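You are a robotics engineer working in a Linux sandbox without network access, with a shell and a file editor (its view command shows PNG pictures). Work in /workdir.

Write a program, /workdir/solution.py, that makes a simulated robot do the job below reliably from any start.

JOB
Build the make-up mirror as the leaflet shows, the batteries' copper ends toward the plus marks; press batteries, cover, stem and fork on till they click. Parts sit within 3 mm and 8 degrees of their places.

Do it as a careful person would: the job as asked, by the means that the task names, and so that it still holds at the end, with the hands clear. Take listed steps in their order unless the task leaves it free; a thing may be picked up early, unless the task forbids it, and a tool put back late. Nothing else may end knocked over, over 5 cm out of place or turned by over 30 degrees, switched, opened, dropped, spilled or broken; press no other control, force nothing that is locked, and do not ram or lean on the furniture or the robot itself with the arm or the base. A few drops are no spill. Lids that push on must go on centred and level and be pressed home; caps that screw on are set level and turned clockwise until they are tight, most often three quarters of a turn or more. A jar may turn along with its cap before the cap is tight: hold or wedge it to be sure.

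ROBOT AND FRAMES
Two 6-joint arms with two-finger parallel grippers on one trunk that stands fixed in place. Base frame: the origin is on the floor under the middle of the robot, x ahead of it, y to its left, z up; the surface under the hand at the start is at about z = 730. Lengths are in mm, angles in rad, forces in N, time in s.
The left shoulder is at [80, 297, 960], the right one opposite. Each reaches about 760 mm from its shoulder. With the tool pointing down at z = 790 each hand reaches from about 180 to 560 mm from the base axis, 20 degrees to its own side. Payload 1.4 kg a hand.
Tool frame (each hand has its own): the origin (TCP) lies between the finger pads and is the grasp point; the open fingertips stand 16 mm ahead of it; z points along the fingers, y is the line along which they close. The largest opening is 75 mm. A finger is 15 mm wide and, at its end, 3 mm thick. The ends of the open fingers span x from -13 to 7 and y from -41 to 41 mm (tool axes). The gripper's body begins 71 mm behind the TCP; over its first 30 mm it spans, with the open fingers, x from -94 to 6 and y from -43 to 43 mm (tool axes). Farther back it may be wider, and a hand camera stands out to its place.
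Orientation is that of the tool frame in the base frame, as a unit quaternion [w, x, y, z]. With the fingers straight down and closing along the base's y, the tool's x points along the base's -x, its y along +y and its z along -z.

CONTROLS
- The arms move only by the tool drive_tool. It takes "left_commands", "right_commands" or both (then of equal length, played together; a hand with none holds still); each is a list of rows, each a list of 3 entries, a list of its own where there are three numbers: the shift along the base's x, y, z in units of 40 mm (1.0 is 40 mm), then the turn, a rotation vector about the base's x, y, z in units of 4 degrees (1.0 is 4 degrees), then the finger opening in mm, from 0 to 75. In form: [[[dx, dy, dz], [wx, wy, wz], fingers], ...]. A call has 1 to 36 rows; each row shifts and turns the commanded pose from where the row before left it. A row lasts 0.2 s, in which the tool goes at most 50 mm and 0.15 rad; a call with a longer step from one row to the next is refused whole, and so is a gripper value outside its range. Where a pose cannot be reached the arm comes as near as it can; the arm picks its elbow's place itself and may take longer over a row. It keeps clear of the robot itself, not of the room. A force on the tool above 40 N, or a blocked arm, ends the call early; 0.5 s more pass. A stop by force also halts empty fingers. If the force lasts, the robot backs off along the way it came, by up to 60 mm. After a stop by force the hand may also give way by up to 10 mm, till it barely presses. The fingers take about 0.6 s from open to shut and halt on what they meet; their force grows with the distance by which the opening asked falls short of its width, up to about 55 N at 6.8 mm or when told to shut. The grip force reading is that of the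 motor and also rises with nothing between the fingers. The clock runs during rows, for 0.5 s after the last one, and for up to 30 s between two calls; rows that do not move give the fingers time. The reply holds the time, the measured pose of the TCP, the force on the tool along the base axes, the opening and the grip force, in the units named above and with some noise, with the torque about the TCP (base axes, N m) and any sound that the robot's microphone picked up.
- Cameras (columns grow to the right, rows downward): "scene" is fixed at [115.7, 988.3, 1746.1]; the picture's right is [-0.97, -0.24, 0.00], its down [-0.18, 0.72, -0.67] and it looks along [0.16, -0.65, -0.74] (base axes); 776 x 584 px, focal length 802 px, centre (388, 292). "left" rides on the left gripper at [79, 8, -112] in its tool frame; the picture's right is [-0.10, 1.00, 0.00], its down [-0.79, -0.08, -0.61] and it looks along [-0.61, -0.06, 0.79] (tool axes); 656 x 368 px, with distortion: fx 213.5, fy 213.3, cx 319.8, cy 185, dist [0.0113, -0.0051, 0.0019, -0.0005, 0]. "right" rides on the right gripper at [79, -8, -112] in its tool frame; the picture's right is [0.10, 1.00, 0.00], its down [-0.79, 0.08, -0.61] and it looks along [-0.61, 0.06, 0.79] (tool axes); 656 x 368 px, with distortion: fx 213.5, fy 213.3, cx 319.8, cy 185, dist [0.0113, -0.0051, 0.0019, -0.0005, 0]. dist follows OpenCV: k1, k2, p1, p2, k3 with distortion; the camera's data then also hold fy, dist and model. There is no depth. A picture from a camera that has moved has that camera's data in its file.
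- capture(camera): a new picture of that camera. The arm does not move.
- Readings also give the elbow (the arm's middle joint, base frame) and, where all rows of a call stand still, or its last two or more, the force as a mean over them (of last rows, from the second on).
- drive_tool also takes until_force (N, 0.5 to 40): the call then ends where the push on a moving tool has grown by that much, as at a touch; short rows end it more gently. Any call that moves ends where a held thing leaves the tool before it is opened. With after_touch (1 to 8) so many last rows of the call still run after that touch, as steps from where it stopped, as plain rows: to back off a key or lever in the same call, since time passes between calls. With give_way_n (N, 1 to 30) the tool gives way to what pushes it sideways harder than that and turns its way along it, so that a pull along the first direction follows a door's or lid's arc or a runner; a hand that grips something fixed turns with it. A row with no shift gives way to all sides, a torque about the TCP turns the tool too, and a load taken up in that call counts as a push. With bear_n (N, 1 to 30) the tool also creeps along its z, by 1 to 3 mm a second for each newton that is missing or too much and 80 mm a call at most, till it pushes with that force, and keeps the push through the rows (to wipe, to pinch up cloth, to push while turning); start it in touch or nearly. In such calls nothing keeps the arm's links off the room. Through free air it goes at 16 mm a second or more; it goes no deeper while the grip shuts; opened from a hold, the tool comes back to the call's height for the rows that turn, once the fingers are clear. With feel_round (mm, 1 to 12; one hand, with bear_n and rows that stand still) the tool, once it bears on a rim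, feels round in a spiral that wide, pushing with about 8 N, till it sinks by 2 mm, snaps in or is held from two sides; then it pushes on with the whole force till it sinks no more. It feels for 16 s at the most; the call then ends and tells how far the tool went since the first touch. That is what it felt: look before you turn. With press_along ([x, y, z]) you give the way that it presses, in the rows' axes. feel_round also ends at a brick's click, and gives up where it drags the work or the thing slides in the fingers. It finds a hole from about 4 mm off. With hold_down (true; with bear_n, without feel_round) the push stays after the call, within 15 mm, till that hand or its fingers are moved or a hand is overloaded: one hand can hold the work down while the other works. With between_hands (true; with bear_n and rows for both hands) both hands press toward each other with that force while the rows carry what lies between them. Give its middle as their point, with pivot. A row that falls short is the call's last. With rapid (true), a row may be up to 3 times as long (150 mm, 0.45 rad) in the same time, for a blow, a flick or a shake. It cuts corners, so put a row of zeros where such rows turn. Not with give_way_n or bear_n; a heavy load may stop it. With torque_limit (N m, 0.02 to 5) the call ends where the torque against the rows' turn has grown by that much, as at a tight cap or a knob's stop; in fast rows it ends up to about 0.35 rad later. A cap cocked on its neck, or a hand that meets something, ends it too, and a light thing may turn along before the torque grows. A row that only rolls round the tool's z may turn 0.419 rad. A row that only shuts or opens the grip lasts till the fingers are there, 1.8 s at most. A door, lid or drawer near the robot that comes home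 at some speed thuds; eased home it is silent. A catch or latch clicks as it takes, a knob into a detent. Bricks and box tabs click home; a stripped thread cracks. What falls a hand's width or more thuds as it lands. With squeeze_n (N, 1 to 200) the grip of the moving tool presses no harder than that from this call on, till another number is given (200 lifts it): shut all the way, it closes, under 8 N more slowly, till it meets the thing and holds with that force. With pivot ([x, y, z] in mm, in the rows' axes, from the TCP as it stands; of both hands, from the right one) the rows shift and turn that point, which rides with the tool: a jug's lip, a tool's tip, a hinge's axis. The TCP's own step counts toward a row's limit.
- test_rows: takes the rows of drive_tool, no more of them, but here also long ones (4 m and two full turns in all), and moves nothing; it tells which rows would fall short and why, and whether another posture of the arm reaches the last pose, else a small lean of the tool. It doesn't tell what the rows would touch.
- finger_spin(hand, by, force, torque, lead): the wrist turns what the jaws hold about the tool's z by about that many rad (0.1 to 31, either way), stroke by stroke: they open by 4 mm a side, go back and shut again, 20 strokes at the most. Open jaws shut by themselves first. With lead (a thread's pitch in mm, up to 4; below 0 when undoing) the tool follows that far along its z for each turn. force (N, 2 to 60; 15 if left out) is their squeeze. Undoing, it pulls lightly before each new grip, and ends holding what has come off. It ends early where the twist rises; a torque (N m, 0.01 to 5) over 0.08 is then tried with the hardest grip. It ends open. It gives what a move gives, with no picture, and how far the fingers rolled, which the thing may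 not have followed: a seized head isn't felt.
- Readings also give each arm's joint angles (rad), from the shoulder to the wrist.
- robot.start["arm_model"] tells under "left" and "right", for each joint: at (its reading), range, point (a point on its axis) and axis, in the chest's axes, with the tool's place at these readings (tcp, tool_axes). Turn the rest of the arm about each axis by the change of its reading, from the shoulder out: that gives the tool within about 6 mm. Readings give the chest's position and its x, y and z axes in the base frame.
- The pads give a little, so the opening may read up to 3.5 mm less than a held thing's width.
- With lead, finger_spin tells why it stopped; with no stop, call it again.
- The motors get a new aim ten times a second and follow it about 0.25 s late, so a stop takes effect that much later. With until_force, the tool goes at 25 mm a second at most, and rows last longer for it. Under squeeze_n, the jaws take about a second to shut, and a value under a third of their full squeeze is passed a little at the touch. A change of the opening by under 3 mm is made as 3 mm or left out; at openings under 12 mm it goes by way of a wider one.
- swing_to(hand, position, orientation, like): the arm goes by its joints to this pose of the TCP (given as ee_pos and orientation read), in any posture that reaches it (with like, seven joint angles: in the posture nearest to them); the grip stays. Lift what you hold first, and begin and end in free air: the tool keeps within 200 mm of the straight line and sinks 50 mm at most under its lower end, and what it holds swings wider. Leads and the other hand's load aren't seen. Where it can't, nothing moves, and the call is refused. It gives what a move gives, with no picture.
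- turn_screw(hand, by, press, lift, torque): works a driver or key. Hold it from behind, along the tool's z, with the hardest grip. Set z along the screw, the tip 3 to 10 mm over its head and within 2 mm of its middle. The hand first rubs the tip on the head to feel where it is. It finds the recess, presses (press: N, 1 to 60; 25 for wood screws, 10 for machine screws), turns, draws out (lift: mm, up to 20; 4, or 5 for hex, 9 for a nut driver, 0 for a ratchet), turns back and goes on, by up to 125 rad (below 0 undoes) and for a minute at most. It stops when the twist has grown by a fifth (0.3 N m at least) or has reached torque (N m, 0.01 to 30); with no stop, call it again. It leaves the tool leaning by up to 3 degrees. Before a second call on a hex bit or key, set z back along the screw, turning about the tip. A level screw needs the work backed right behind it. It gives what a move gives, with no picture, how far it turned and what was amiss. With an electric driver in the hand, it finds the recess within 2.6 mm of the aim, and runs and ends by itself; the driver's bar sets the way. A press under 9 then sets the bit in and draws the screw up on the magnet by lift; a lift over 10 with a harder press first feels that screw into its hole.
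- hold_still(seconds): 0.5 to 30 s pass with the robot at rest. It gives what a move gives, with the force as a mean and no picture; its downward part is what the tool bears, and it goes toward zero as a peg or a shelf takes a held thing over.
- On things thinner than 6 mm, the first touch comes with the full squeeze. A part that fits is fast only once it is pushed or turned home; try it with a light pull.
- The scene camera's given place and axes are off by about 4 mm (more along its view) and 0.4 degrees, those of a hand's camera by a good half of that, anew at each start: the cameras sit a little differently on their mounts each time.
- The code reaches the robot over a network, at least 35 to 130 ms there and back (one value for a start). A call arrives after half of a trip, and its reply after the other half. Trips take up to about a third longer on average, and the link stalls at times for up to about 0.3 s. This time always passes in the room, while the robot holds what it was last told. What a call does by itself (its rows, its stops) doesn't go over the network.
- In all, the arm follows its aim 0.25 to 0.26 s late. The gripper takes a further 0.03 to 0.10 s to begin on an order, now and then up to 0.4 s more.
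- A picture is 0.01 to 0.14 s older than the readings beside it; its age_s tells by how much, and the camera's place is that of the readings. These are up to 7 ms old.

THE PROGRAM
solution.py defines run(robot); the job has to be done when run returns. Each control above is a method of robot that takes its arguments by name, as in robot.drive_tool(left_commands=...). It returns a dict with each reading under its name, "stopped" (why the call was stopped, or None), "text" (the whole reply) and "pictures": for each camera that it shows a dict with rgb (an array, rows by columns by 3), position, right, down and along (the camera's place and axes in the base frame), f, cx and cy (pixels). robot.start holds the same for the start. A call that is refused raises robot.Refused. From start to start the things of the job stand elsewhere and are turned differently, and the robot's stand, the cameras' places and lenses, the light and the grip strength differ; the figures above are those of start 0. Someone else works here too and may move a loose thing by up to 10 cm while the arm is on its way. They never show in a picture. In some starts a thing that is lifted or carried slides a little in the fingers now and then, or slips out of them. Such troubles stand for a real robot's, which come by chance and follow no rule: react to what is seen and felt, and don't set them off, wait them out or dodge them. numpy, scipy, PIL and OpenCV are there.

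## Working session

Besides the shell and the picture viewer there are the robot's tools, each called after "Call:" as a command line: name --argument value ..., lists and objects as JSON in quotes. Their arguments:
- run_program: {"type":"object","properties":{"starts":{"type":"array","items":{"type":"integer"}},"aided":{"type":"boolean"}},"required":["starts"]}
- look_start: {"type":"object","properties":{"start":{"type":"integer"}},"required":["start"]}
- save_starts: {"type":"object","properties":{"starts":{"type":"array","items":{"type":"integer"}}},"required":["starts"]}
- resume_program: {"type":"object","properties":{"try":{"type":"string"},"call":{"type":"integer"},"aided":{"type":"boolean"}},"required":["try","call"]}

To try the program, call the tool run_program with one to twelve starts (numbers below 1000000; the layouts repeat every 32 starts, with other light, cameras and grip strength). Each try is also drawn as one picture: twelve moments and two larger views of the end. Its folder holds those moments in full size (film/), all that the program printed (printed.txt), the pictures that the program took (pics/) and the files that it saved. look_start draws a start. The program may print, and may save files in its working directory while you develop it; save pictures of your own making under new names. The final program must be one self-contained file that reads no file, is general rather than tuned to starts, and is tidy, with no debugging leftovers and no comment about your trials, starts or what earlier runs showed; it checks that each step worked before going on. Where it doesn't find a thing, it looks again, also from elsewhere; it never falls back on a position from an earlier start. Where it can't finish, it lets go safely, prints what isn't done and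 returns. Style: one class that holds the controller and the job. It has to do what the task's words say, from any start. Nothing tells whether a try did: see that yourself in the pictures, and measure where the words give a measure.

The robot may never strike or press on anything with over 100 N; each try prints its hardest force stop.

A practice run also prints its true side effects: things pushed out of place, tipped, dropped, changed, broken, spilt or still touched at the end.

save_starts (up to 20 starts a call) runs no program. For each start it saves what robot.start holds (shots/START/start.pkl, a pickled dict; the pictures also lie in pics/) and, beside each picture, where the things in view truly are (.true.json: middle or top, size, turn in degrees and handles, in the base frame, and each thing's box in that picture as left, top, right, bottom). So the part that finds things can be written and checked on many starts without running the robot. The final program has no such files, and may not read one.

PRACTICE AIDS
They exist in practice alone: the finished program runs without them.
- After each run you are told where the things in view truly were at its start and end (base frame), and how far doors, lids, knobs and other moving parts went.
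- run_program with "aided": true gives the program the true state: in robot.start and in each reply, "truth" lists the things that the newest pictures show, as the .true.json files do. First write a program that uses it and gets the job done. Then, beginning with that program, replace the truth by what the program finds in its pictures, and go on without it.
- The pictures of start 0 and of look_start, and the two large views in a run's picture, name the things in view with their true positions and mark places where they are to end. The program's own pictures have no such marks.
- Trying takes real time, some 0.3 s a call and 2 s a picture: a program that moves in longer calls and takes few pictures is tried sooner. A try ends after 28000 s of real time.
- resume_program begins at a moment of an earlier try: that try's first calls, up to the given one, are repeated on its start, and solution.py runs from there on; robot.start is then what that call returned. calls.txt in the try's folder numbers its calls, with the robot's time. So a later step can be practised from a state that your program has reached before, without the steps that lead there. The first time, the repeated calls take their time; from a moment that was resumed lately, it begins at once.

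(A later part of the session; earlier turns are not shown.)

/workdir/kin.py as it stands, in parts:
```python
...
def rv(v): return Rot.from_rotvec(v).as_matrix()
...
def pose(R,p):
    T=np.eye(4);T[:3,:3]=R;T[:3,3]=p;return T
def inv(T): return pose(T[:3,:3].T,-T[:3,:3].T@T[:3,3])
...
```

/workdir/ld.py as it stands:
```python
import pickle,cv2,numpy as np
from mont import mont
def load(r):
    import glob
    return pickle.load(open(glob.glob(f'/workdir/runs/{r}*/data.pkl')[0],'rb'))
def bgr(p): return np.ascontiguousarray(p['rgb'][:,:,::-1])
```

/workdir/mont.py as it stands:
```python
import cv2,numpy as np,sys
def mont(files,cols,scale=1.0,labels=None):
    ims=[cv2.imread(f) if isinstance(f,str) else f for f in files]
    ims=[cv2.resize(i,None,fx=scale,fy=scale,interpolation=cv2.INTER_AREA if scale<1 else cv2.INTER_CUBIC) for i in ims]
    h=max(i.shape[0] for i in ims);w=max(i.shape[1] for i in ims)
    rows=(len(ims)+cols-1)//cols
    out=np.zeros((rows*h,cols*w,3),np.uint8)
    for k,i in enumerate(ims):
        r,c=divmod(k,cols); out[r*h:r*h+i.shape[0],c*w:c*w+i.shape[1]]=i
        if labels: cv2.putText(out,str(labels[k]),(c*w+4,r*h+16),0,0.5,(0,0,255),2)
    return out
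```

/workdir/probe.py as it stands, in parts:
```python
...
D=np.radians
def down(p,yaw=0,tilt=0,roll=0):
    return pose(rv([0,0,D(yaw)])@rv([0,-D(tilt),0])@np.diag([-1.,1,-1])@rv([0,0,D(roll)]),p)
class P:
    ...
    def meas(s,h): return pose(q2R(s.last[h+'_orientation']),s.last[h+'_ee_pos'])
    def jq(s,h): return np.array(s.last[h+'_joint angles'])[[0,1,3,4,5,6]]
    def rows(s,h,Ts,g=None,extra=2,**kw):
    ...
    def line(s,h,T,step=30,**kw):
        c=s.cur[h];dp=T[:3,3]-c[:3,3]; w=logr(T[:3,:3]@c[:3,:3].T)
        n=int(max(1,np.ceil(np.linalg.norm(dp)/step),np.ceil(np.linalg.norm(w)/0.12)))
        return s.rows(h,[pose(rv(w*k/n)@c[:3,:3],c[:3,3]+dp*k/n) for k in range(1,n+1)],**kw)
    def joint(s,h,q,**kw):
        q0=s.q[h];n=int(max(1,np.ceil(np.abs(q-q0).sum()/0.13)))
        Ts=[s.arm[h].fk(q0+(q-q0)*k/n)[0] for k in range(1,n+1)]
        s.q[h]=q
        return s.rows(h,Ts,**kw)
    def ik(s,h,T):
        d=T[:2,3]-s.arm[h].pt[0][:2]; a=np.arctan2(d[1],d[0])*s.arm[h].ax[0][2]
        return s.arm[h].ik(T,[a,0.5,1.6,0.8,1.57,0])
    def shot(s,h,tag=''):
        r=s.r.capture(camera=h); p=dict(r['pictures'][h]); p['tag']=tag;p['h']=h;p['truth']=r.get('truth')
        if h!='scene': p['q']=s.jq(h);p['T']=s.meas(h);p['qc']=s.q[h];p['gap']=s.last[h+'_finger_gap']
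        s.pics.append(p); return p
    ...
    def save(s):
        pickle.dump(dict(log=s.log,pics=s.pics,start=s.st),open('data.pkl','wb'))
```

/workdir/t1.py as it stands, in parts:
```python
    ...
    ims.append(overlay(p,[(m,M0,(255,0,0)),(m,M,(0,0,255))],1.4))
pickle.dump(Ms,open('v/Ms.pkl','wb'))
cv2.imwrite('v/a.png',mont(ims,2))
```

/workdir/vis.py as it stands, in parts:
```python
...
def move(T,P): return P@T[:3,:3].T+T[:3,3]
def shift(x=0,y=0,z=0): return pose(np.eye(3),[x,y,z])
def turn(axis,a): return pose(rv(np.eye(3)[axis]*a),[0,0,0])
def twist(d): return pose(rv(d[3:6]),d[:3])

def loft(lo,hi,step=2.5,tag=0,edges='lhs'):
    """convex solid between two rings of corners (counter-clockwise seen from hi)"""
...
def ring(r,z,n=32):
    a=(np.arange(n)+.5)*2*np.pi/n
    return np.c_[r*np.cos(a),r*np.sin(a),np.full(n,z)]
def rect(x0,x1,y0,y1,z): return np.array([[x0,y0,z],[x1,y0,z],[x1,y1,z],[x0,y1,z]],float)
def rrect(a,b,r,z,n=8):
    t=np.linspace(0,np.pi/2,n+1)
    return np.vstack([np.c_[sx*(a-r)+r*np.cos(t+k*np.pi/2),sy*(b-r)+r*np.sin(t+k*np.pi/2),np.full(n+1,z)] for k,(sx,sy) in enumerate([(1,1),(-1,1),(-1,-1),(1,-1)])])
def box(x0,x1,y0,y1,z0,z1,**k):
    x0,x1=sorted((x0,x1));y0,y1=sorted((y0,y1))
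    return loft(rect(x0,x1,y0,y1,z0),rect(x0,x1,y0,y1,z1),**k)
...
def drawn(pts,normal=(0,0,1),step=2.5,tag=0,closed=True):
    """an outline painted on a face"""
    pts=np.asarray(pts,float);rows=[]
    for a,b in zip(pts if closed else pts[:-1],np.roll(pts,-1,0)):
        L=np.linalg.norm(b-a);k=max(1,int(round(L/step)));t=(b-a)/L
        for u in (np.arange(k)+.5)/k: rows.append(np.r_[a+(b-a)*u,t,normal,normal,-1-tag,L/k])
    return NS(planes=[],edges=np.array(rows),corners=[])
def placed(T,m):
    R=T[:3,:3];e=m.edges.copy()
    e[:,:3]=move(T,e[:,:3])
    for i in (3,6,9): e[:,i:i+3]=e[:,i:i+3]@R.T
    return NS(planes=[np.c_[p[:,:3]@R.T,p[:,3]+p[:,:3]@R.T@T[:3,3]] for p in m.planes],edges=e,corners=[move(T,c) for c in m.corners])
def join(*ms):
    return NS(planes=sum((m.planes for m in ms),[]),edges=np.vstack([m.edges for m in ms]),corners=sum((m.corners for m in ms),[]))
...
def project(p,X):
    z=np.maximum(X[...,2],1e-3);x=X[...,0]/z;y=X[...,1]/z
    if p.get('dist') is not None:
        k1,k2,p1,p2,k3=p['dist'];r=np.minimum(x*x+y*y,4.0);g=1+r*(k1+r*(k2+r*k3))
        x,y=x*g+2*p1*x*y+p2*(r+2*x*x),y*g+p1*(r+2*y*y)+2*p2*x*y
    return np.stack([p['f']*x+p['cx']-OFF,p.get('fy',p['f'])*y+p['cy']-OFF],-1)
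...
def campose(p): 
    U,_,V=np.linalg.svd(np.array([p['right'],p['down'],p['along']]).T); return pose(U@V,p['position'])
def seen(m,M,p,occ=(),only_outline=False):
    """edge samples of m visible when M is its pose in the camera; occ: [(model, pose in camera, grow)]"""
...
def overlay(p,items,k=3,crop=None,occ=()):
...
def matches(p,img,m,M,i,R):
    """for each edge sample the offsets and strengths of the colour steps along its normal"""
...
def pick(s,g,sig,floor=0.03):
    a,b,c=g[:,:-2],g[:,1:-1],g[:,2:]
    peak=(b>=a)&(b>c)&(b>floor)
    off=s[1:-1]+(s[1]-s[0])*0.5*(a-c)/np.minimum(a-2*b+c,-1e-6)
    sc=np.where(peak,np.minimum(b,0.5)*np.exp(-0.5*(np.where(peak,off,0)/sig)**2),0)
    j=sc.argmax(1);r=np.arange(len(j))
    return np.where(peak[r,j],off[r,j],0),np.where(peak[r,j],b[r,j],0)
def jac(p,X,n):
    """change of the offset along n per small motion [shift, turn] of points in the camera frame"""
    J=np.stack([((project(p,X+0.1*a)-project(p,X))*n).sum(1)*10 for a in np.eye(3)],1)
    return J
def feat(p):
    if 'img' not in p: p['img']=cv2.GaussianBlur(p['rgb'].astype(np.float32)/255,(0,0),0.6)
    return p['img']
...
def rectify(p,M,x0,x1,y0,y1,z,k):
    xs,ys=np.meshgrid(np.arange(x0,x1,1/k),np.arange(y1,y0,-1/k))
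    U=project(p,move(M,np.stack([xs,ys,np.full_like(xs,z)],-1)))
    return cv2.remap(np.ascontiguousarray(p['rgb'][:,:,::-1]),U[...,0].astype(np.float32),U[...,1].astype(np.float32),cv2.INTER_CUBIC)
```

View /workdir/v/a.png

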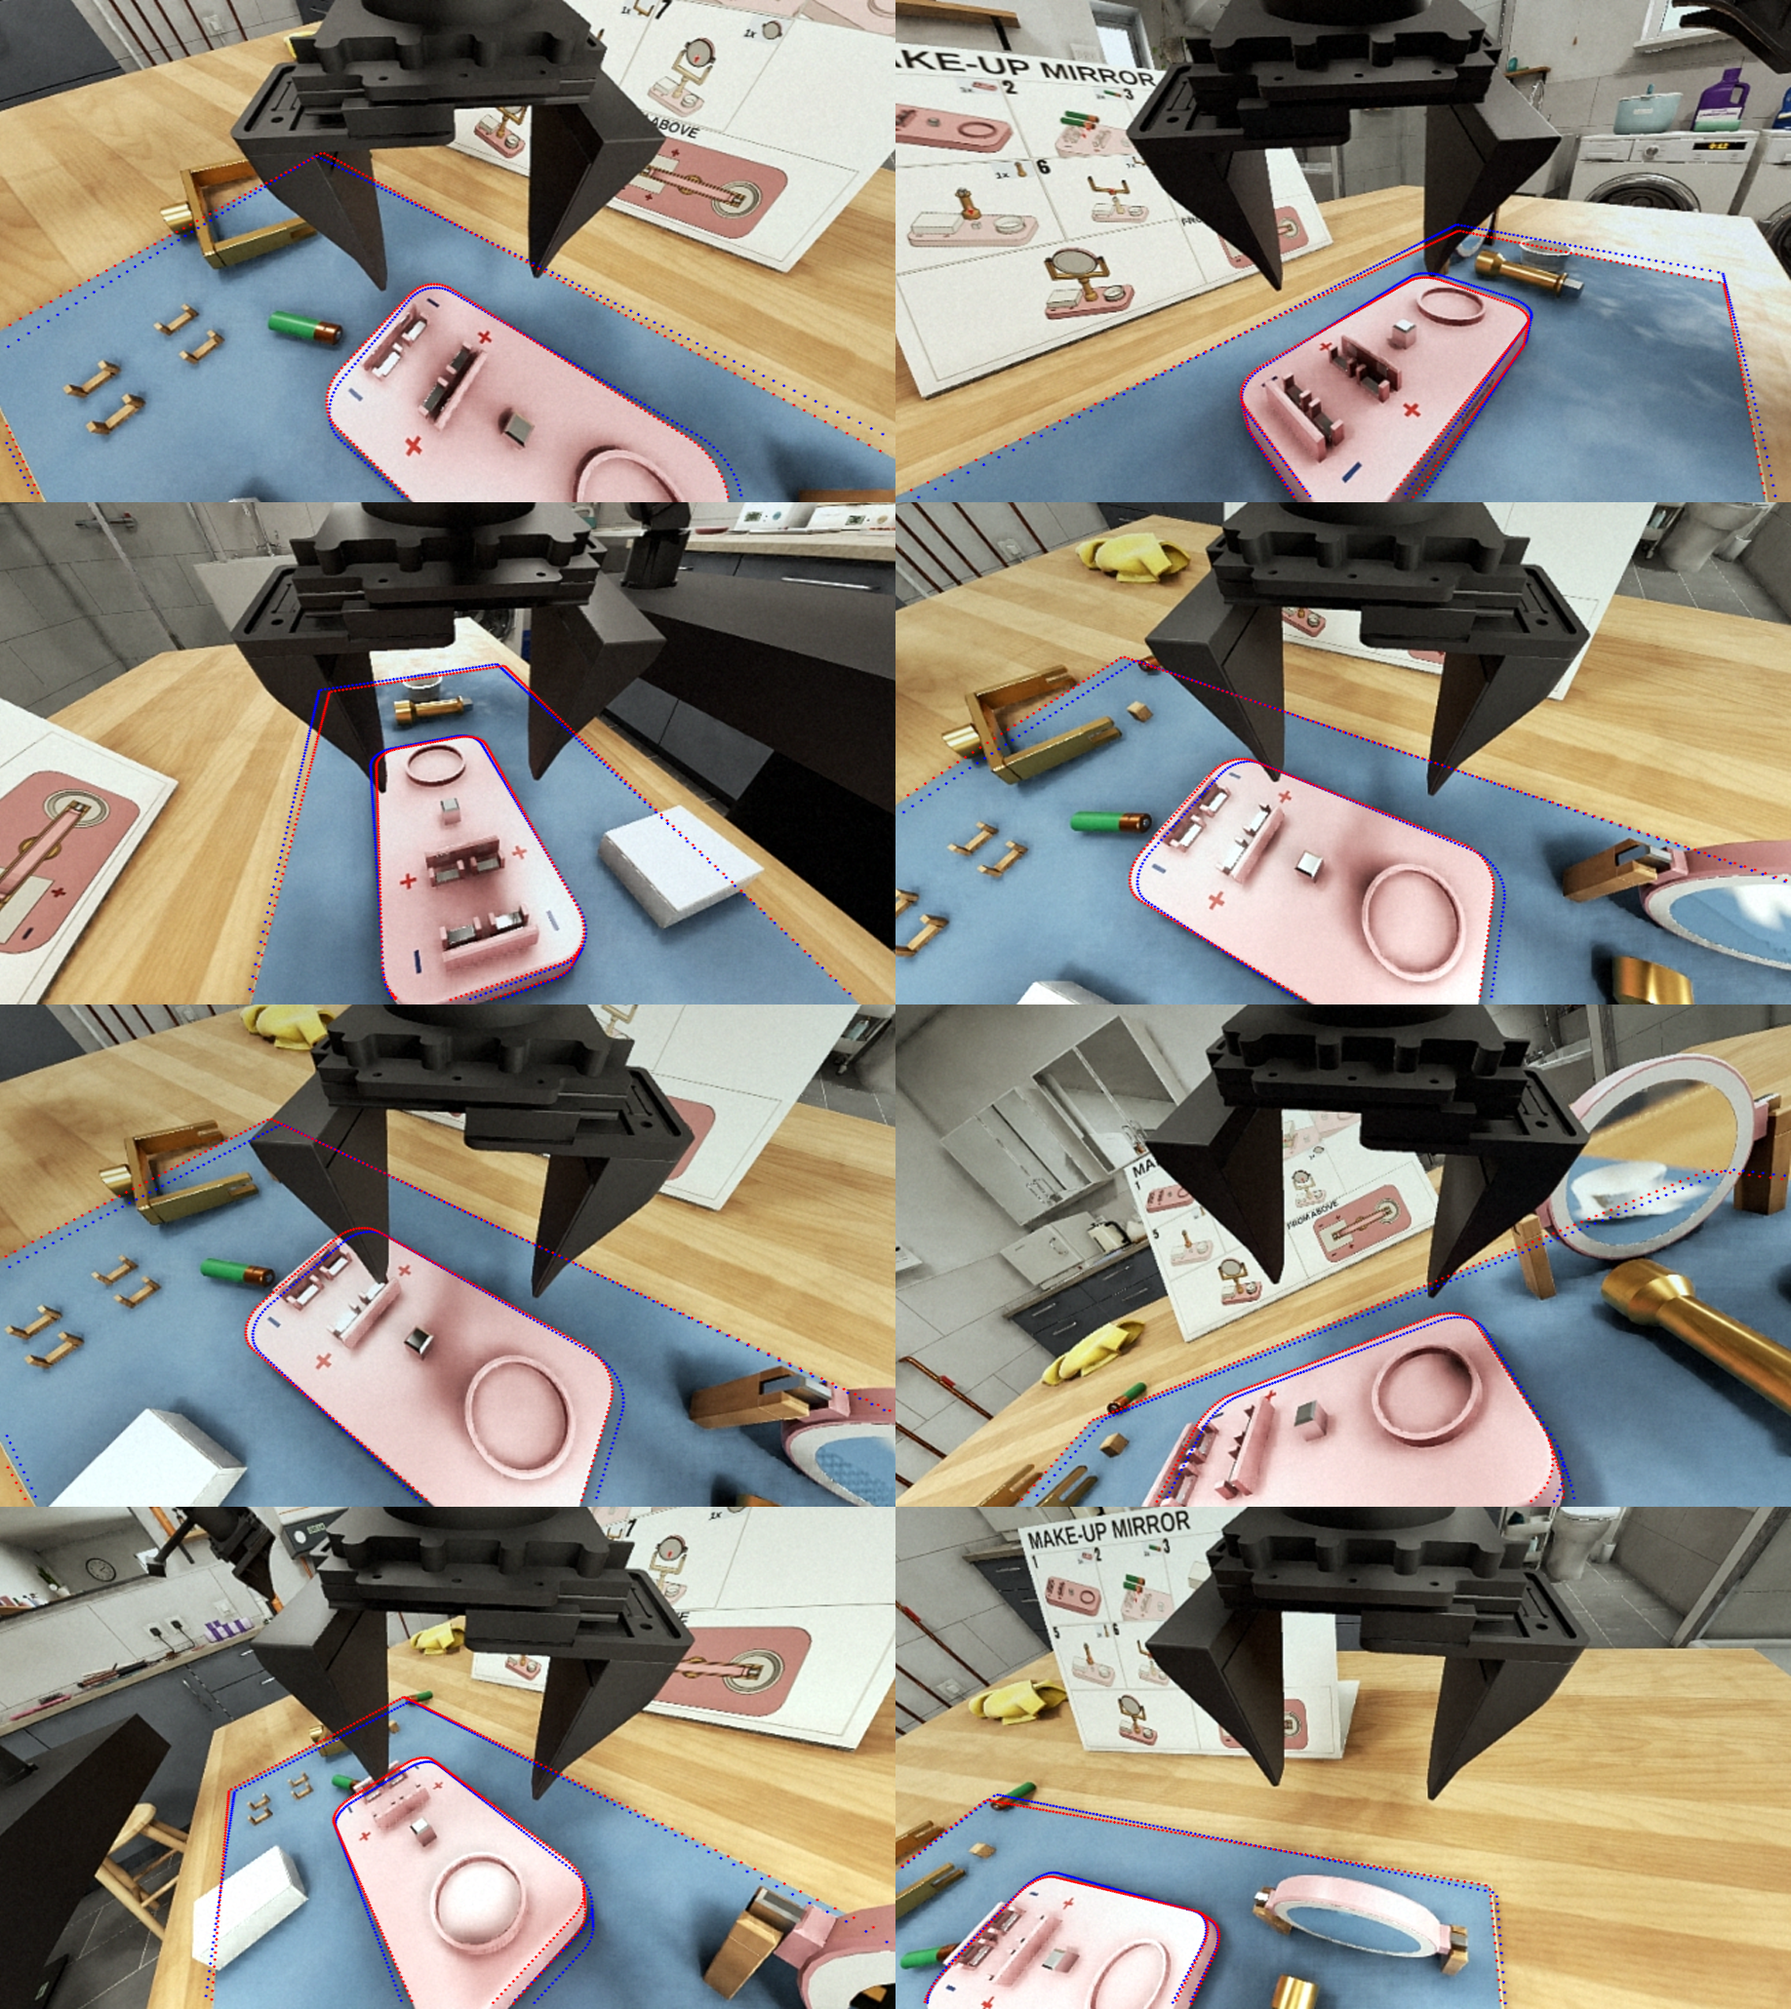

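```bash
cd /workdir; cat > t2.py <<'E'
from vis import *
from ld import *
d=load('005');pics=d['pics'];Ms=pickle.load(open('v/Ms.pkl','rb'))
def grid(im,x0,x1,y0,y1,k,s=10):
    for x in range(int(np.ceil(x0/s))*s,x1,s):
        u=int((x-x0)*k);cv2.line(im,(u,0),(u,8),(0,0,0),1);cv2.putText(im,str(x),(u-10,20),0,0.35,(0,0,0),1)
        for y in range(int(np.ceil(y0/s))*s,y1,s): cv2.circle(im,(u,int((y1-y)*k)),1,(0,160,0),-1)
    for y in range(int(np.ceil(y0/s))*s,y1,s): cv2.putText(im,str(y),(2,int((y1-y)*k)+4),0,0.35,(0,0,0),1)
    return im
if __name__=='__main__':
  ims=[grid(rectify(pics[k],Ms[k],-110,20,-48,48,z,6),-110,20,-48,48,6) for k,z in((0,22),(2,22),(0,37),(2,37))]
  cv2.imwrite('v/a.png',mont(ims,2))
E
python3 t2.py
```

```text
(no output)
```

View /workdir/v/a.png

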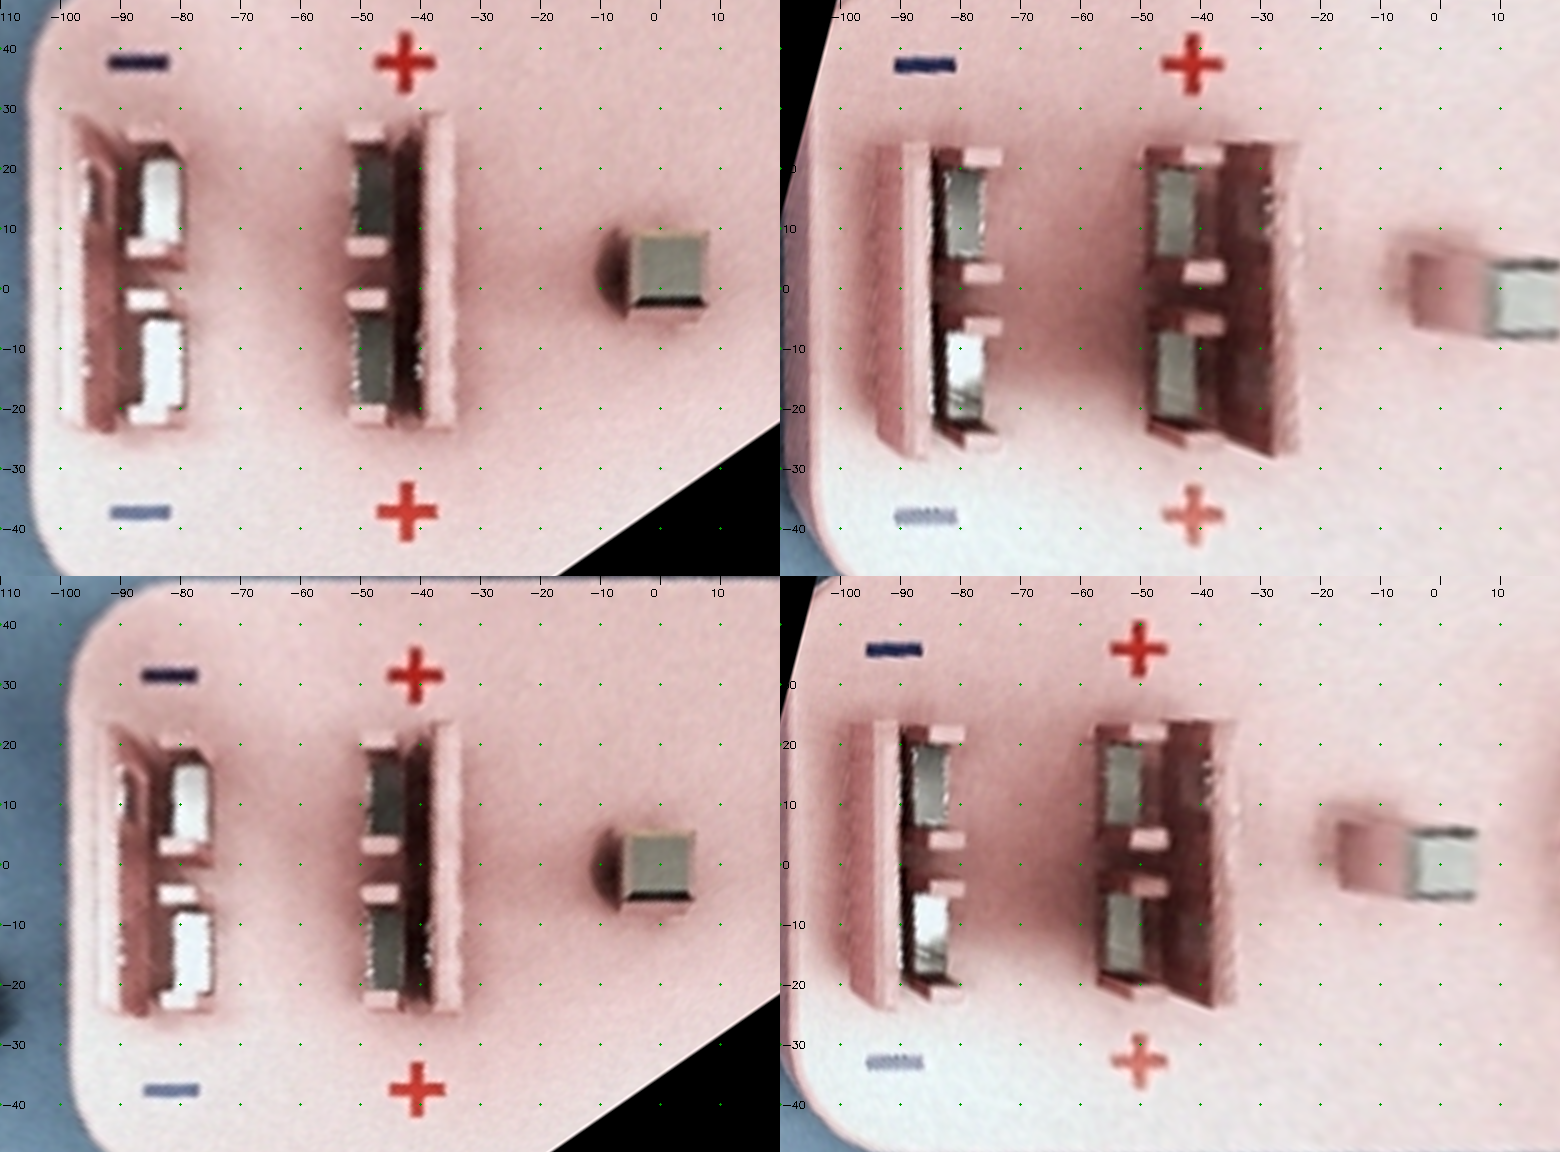

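```bash
cd /workdir; cat > ba.py <<'E'
from vis import *
from ld import *
def bundle(build,par,free,views,radii=(3,3,2,2,1.5,1.5,1.5,1.5),shared=None,verbose=True):
    """views: list of [pic, M, occ]; shared: world pose, then M is inverse camera pose"""
    par=dict(par);nf=len(free)
    for R in radii:
        m=build(par);dP=[]
        for f in free:
            for h in (1e-3,-1e-3):
                m2=build({**par,f:par[f]+h})
                if len(m2.edges)==len(m.edges): break
            dP.append((m2.edges[:,:3]-m.edges[:,:3])/h)
        blocks=[];nv=1 if shared is not None else len(views)
        for k,(p,M,occ) in enumerate(views):
            if shared is not None: M=M@shared;k=0
            i,_=seen(m,M,p,occ)
            if len(i)<5: continue
            X,u,n,s,g,L=matches(p,feat(p),m,M,i,R);off,st=pick(s,g,R*.7)
            G=jac(p,X,n)@M[:3,:3];J=np.zeros((len(i),nf+6*nv))
            for j in range(nf): J[:,j]=(G*dP[j][i]).sum(1)
            J[:,nf+6*k:nf+6*k+6]=np.c_[G,np.cross(m.edges[i,:3],G)]
            blocks.append((J,off,np.minimum(st/.25,1)*np.minimum(L/3,1)))
        J,off,w0=[np.concatenate(x) for x in zip(*blocks)]
        d=np.zeros(J.shape[1]);W=np.diag(np.r_[[.5]*nf,[1e-2,1e-2,1e-2,50,50,50]*nv])
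        for c in (R/2,R/4,R/6,R/6):
            w=w0/(1+((off-J@d)/max(c,.35))**2);H=J.T@(J*w[:,None])+W;d=np.linalg.solve(H,J.T@(w*off))
        for j,f in enumerate(free): par[f]+=d[j]
        if shared is not None: shared=shared@twist(d[nf:])
        else:
            for k,v in enumerate(views): v[1]=v[1]@twist(d[nf+6*k:nf+6*k+6])
    sd=np.sqrt(np.diag(np.linalg.inv(H)))*0.5
    if verbose: print({f:f'{par[f]:.2f}({sd[j]:.2f})' for j,f in enumerate(free)},'med',np.median(np.abs(off-J@d)[w0>0]).round(3))
    return (par,shared) if shared is not None else par
def plus(x,y,z,a,b):
    return drawn([[x+u,y+v,z] for u,v in [(a,-b),(a,b),(b,b),(b,a),(-b,a),(-b,b),(-a,b),(-a,-b),(-b,-b),(-b,-a),(b,-a),(b,-b)]],step=1.5)
BP=dict(L=105,W=55,r=22,h=22,bx=330,by0=-170,by1=130,px=-42,mx=-86,py=37.5,pa=5,pb=1.1,c=-64,w0=26.5,w1=30,wy=24,wh=37,cx=16,cw=3,by=13,ci=7.6,co=10.6,ch=33,fl=25,peg=6,pegt=4.8,ph=35.8,pt=37,rx=62,ri=25,ro=28,rh=28)
def base(P):
    P=NS(**P);h=P.h
    ms=[loft(rrect(P.L,P.W,P.r,0),rrect(P.L,P.W,P.r,h)),box(-P.bx,P.bx,P.by0,P.by1,-10,0,step=6,edges='h')]
    for s in(-1,1):
        ms+=[plus(P.px,s*P.py,h,P.pa,P.pb),drawn(rect(P.mx-P.pa,P.mx+P.pa,s*P.py-P.pb,s*P.py+P.pb,h),step=1.5)]
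        ms+=[box(P.c+s*P.w0,P.c+s*P.w1,-P.wy,P.wy,h,P.wh)]
        for t in(-1,1):
            x=P.c+s*P.cx;y=t*P.by
            ms+=[box(x-P.cw,x+P.cw,y-P.ci,y+P.ci,h,P.fl,edges='h')]+[box(x-P.cw,x+P.cw,y+u*P.ci,y+u*P.co,h,P.ch,edges='hs') for u in(-1,1)]
    ms+=[box(-P.peg,P.peg,-P.peg,P.peg,h,P.ph),loft(rect(-P.peg,P.peg,-P.peg,P.peg,P.ph),rect(-P.pegt,P.pegt,-P.pegt,P.pegt,P.pt),edges='h')]
    X=shift(P.rx)
    ms+=[placed(X,drawn(ring(P.ri,P.rh))),placed(X,drawn(ring(P.ro,P.rh)))]
    return join(*ms)
E
cat > t3.py <<'E'
from ba import *
from t2 import grid
d=load('005');pics=d['pics'];Ms=pickle.load(open('v/Ms.pkl','rb'))
cv2.imwrite('v/b.png',mont([grid(rectify(pics[k],Ms[k],20,110,-48,48,z,4),20,110,-48,48,4) for k,z in((15,28),(19,28),(18,28),(1,28))],4))
views=[[pics[k],Ms[k],()] for k in (0,1,2,15,16,18,19)]
par=bundle(base,BP,[k for k in BP if k not in('L',)],views)
m=base(par)
cv2.imwrite('v/a.png',mont([overlay(p,[(m,M,(0,200,0))],5,(900,600,*project(p,move(M,np.array([-50.,0,22]))))) for p,M,_ in views[:4]],2))
E
python3 t3.py
```

```text
{'W': '54.78(0.03)', 'r': '22.17(0.12)', 'h': '20.59(0.13)', 'bx': '325.84(0.32)', 'by0': '-167.16(0.14)', 'by1': '127.29(0.14)', 'px': '-42.27(0.07)', 'mx': '-86.21(0.12)', 'py': '37.10(0.04)', 'pa': '5.01(0.07)', 'pb': '1.21(0.04)', 'c': '-64.19(0.03)', 'w0': '26.06(0.04)', 'w1': '30.10(0.04)', 'wy': '24.09(0.05)', 'wh': '34.84(0.14)', 'cx': '17.05(0.03)', 'cw': '2.91(0.03)', 'by': '13.02(0.03)', 'ci': '7.40(0.04)', 'co': '10.32(0.04)', 'ch': '32.36(0.15)', 'fl': '25.01(0.14)', 'peg': '6.04(0.04)', 'pegt': '4.51(0.06)', 'ph': '34.36(0.17)', 'pt': '36.12(0.17)', 'rx': '62.40(0.04)', 'ri': '26.68(0.04)', 'ro': '26.68(0.04)', 'rh': '26.73(0.14)'} med 0.193
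```

View /workdir/v/a.png

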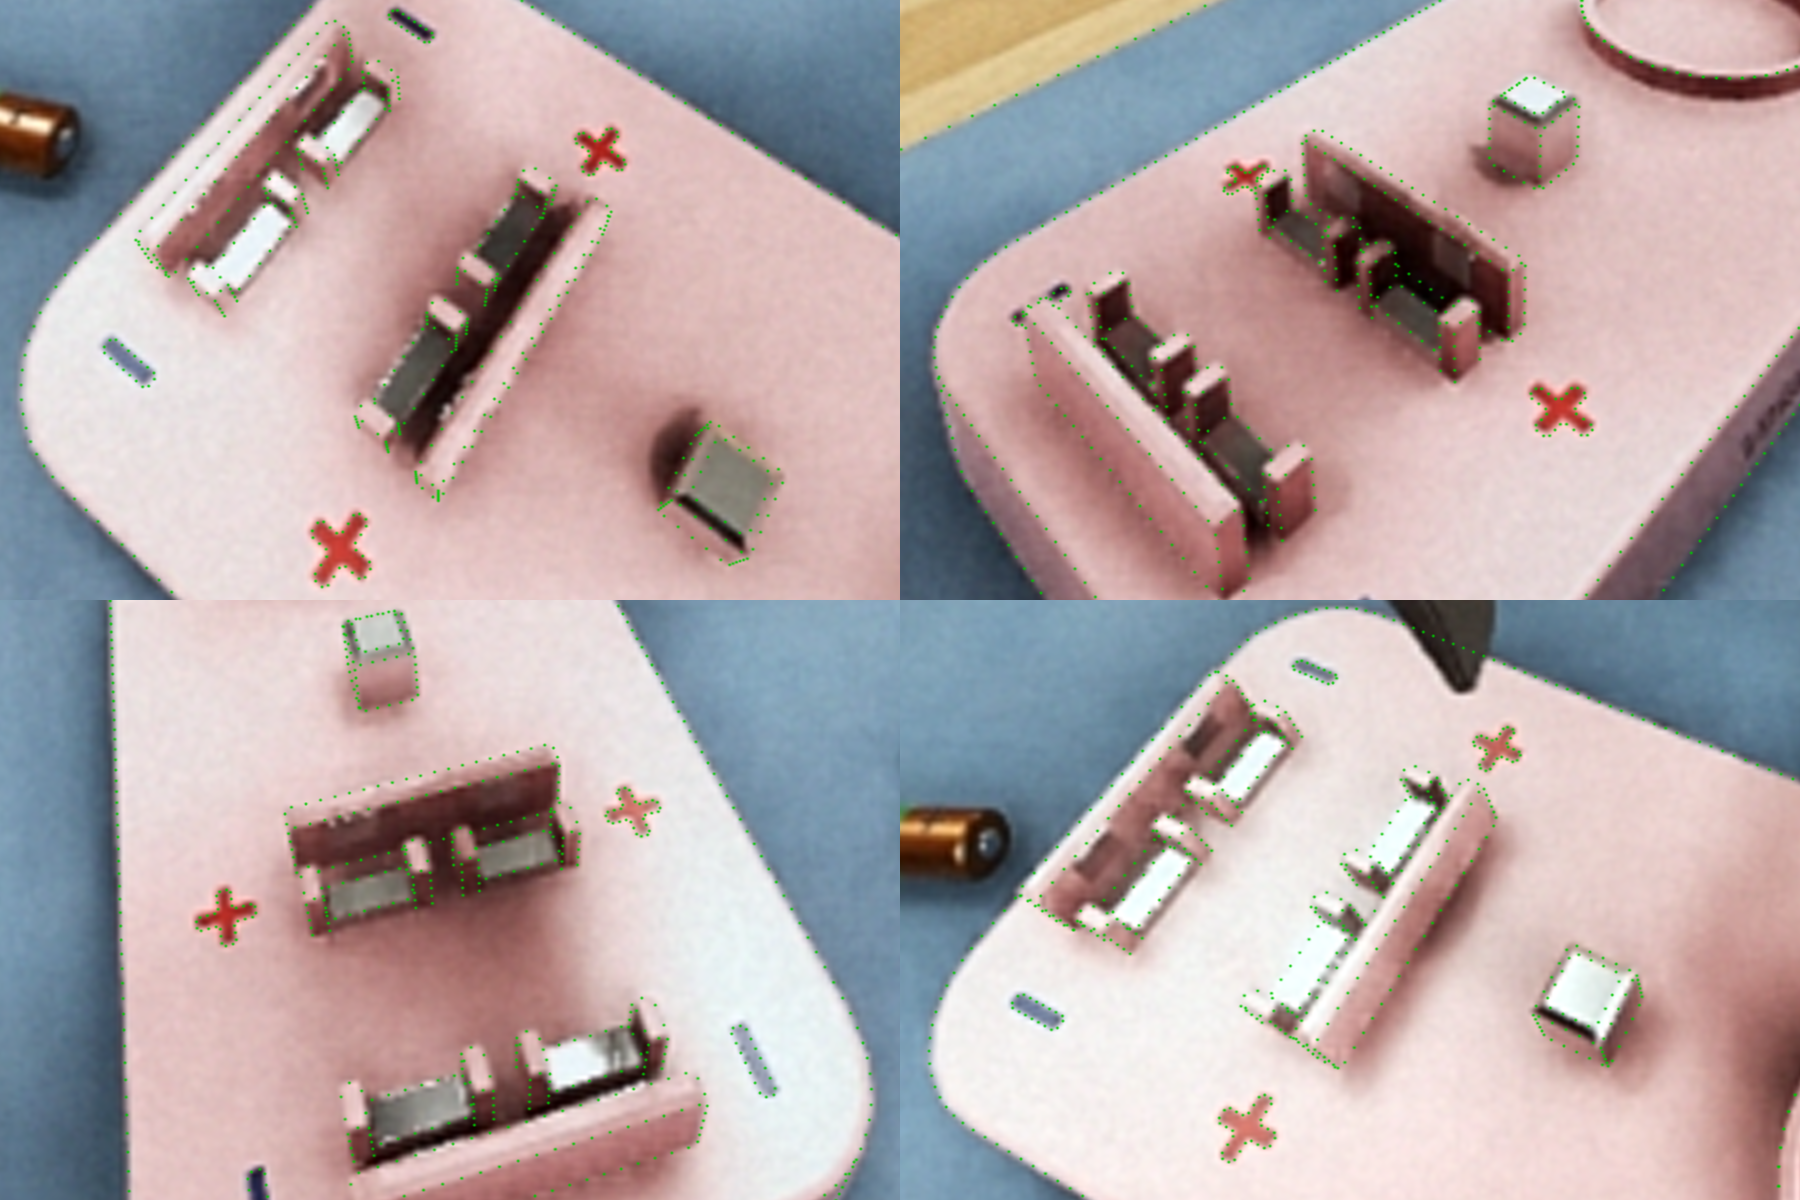

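View /workdir/v/b.png

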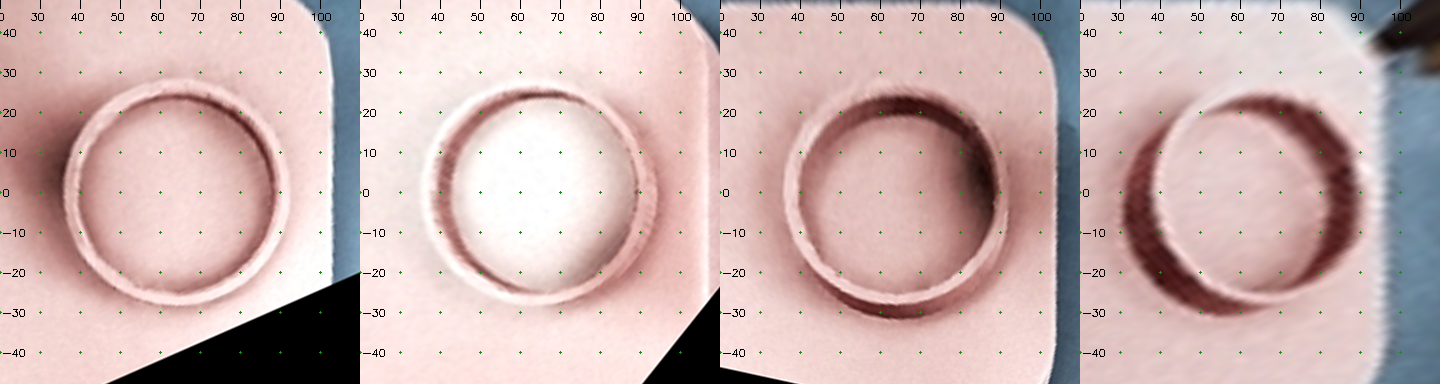

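```bash
cd /workdir; cat > solution.py <<'E'
import sys; sys.path.insert(0,'/workdir')
from probe import *
def run(robot):
    p=P(robot)
    def go(h,T,**k):
        q,e=p.ik(h,T); print(h,q.round(2),round(e,1))
        if e<1: p.joint(h,q,**k)
    go('right',down([300,-300,960]))
    go('left',down([380,0,900],-40,0))
    for yaw,tilt,g in [(0,0,75),(0,0,0),(-90,0,75),(-90,0,0),(-150,0,30),(45,0,30)]:
        go('right',down([330,-230,930],70,20))
        go('left',down([370,10,860],yaw,tilt),g=g,extra=5)
        p.shot('left')
        go('right',down([350,-105,870],80,25))
        p.shot('right')
        go('right',down([350,-190,930],80,35))
        p.shot('right')
        p.shot('scene')
    go('right',down([300,-300,960]))
    go('left',down([330,130,900],-40,0))
    for g in (0,10,20,40,60): 
        p.rows('left',[],g=g,extra=5); p.shot('left'); print(g,p.last['left_finger_gap'],p.last['left_finger_force'])
    p.save()
E
```

```text
(no output)
```

Call:
run_program --starts '[23]'

```text
start 23: the program ran to its end; ended at 108 s after 62 calls; force stops 0; side effects: none; picture: runs/007_start23/film.png
truly, at the start (base frame, mm): earring dish middle [387.0, -309.0, 752.0], turned -135.0 degrees; round mirror middle [469.0, -270.0, 799.0], turned -89.0 degrees; battery middle [370.0, 105.0, 747.0], turned -67.0 degrees; battery middle [532.0, 234.0, 744.0], turned -162.0 degrees; battery cover middle [264.0, 20.0, 752.0], turned 6.0 degrees; mirror stem middle [382.0, -233.0, 754.0], turned 99.0 degrees; mirror fork middle [408.0, 261.0, 749.0], turned 74.0 degrees; mirror base middle [399.0, -47.0, 758.0], turned -89.0 degrees; blue work board middle [379.0, -47.0, 766.0], turned -89.0 degrees
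truly, at the end (base frame, mm): earring dish middle [387.0, -309.0, 752.0], turned -135.0 degrees; round mirror middle [469.0, -270.0, 799.0], turned -89.0 degrees; battery middle [370.0, 105.0, 747.0], turned -67.0 degrees; battery middle [532.0, 234.0, 744.0], turned -162.0 degrees; battery cover middle [264.0, 20.0, 752.0], turned 6.0 degrees; mirror stem middle [382.0, -233.0, 754.0], turned 99.0 degrees; mirror fork middle [408.0, 261.0, 749.0], turned 74.0 degrees; mirror base middle [399.0, -47.0, 758.0], turned -89.0 degrees; blue work board middle [379.0, -47.0, 766.0], turned -89.0 degrees; make-up mirror leaflet middle [745.0, 23.0, 863.0], turned -85.0 degrees
right [-0.    0.05  1.86  1.24  1.57 -0.  ] 0.0
left [0.75 0.93 0.8  1.42 1.57 0.05] 0.0
right [ 0.21 -0.04  2.05  0.94  1.28 -0.99] 0.0
left [0.69 0.8  1.19 1.16 1.57 0.69] 0.0
right [ 0.53  0.23  2.02  0.6   1.24 -0.82] 0.0
right [ 0.18  0.01  2.05  0.85  1.   -1.14] 0.0
right [ 0.21 -0.04  2.05  0.94  1.28 -0.99] 0.0
left [0.69 0.8  1.19 1.16 1.57 0.69] 0.0
right [ 0.53  0.23  2.02  0.6   1.24 -0.82] 0.0
right [ 0.18  0.01  2.05  0.85  1.   -1.14] 0.0
right [ 0.21 -0.04  2.05  0.94  1.28 -0.99] 0.0
left [ 0.82  0.79  1.2   1.15  1.57 -0.75] 0.0
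right [ 0.53  0.23  2.02  0.6   1.24 -0.82] 0.0
right [ 0.18  0.01  2.05  0.85  1.   -1.14] 0.0
right [ 0.21 -0.04  2.05  0.94  1.28 -0.99] 0.0
left [ 0.82  0.79  1.2   1.15  1.57 -0.75] 0.0
right [ 0.53  0.23  2.02  0.6   1.24 -0.82] 0.0
right [ 0.18  0.01  2.05  0.85  1.   -1.14] 0.0
right [ 0.21 -0.04  2.05  0.94  1.28 -0.99] 0.0
left [ 0.85  0.62  1.49  1.03  1.57 -1.76] 0.0
right [ 0.53  0.23  2.02  0.6   1.24 -0.82] 0.0
right [ 0.18  0.01  2.05  0.85  1.   -1.14] 0.0
right [ 0.21 -0.04  2.05  0.94  1.28 -0.99] 0.0
left [0.65 0.67 1.4  1.07 1.57 1.43] 0.0
right [ 0.53  0.23  2.02  0.6   1.24 -0.82] 0.0
right [ 0.18  0.01  2.05  0.85  1.   -1.14] 0.0
right [-0.    0.05  1.86  1.24  1.57 -0.  ] 0.0
left [ 0.58  0.38  1.69  1.07  1.57 -0.12] 0.0
0 0.0 43.6
10 10.1 0.1
20 20.2 0.1
40 40.0 0.1
60 60.1 0.1
```

```bash
cd /workdir; cat > models.py <<'E'
from ba import *
BP.update(h=22,w0=26,w1=30,wh=36,cx=17,ci=7.4,co=10.4,ch=33.5,fl=26,pegt=4.5,ph=35.5,pt=37,rx=64,ri=24.5,ro=27.5,rh=28,py=37,bx=328,by0=-168,by1=128)
def Bof(d):
    import json
    tr={t['name']:t for t in d['start'].get('truth') or []}
    b=tr.get('mirror base',dict(centre=[399,-47],yaw=-89));return shift(*b['centre'][:2],740)@turn(2,D(b['yaw']))
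def locate(p,B,m=None):
    m=m or base(BP)
    mo=join(loft(rrect(105,55,22,0),rrect(105,55,22,22)),box(-328,328,-168,128,-10,0,step=6,edges='h'))
    M=fit(p,mo,inv(campose(p))@B,(30,30,20,20,12,12,8,5))
    M,a,r=fit(p,m,M,(4,3,3,2,2),ret=True)
    p['C']=B@inv(M);p['fit']=a
    return a
E
cat > t4.py <<'E'
from models import *
d=load('007');pics=d['pics'];B=Bof(d)
for p in pics:
    if p['h']!='scene': locate(p,B)
print([round(p.get('fit',0),2) for p in pics])
pickle.dump(d,open('v/d7.pkl','wb'))
cv2.imwrite('v/a.png',mont([bgr(pics[k])[::-1,::-1] for k in (1,2,9,10,13,14,17,21,22)],3,1.0))
cv2.imwrite('v/b.png',mont([bgr(pics[k]) for k in (3,11,19,23)],2,1.0))
E
python3 t4.py
```

```text
[np.float64(0.74), np.float64(0.66), np.float64(0.73), 0, np.float64(0.72), np.float64(0.66), np.float64(0.72), 0, np.float64(0.76), np.float64(0.67), np.float64(0.65), 0, np.float64(0.74), np.float64(0.68), np.float64(0.63), 0, np.float64(0.82), np.float64(0.69), np.float64(0.65), 0, np.float64(0.77), np.float64(0.7), np.float64(0.62), 0, np.float64(0.57), np.float64(0.5), np.float64(0.54), np.float64(0.59), np.float64(0.56)]
```

View /workdir/v/a.png

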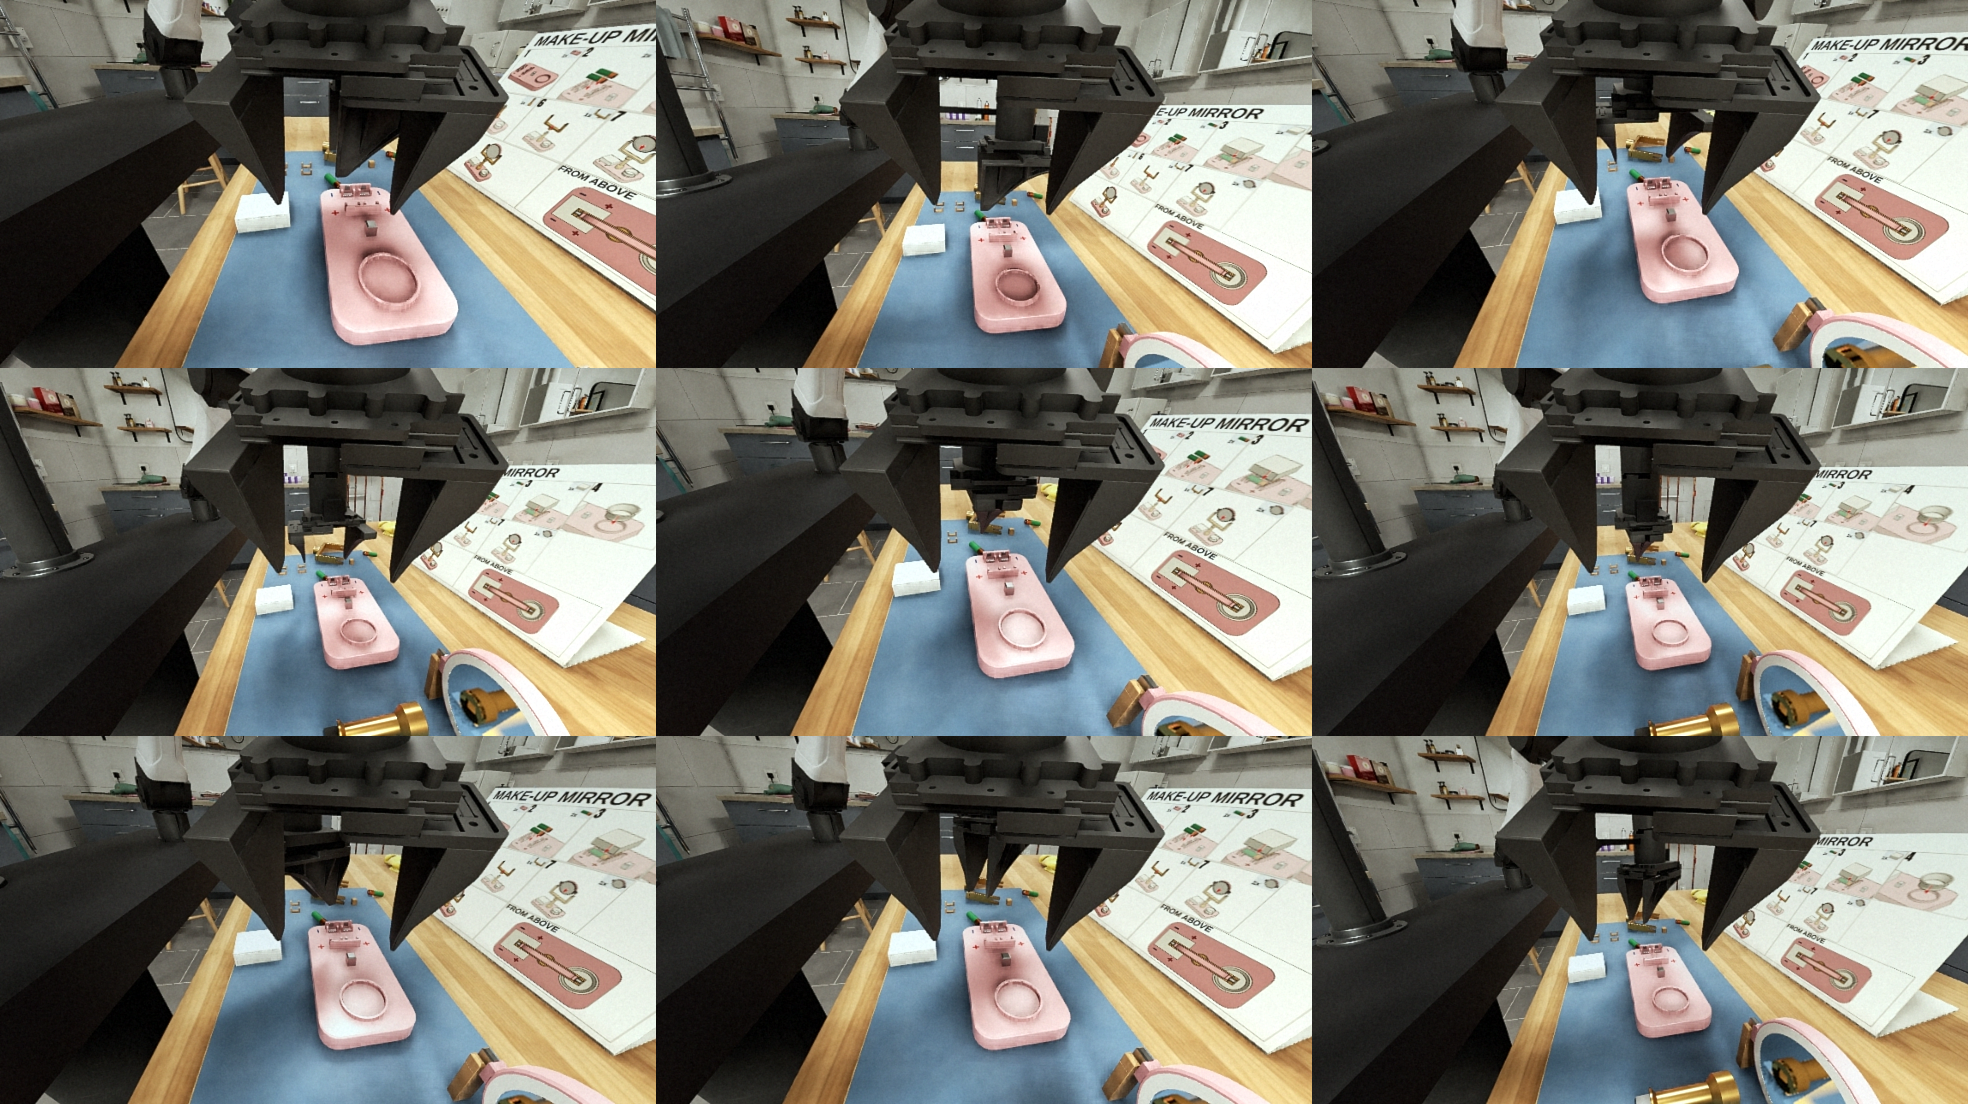

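```bash
cd /workdir; cat > solution.py <<'E'
import sys; sys.path.insert(0,'/workdir')
from probe import *
def run(robot):
    p=P(robot)
    cam=np.array(robot.start['pictures']['scene']['position'])
    c=np.array([600,-150,1080.]); v=c-cam; v/=np.linalg.norm(v)
    z=np.array([1,0,0.]); z-=v*(z@v); z/=np.linalg.norm(z)
    print(v)
    for a,g in [(0,75),(0,0),(90,75),(90,0),(90,14),(180,75),(135,30),(45,30)]:
      for s in (1,-1):
        y=rv(z*D(a))@v*s; T=pose(np.c_[np.cross(y,z),y,z],c+z*60)
        q,e=p.arm['right'].ik(T,[.3,0,1.8,0,1.57,0]); print(a,s,q.round(2),round(e,1))
        if e<1 and not (a==180):
            p.joint('right',q,g=g,extra=5); p.shot('scene'); p.pics[-1].update(T=p.meas('right'),gap=g,q=p.jq('right')); p.shot('right')
    p.save()
E
```

```text
(no output)
```

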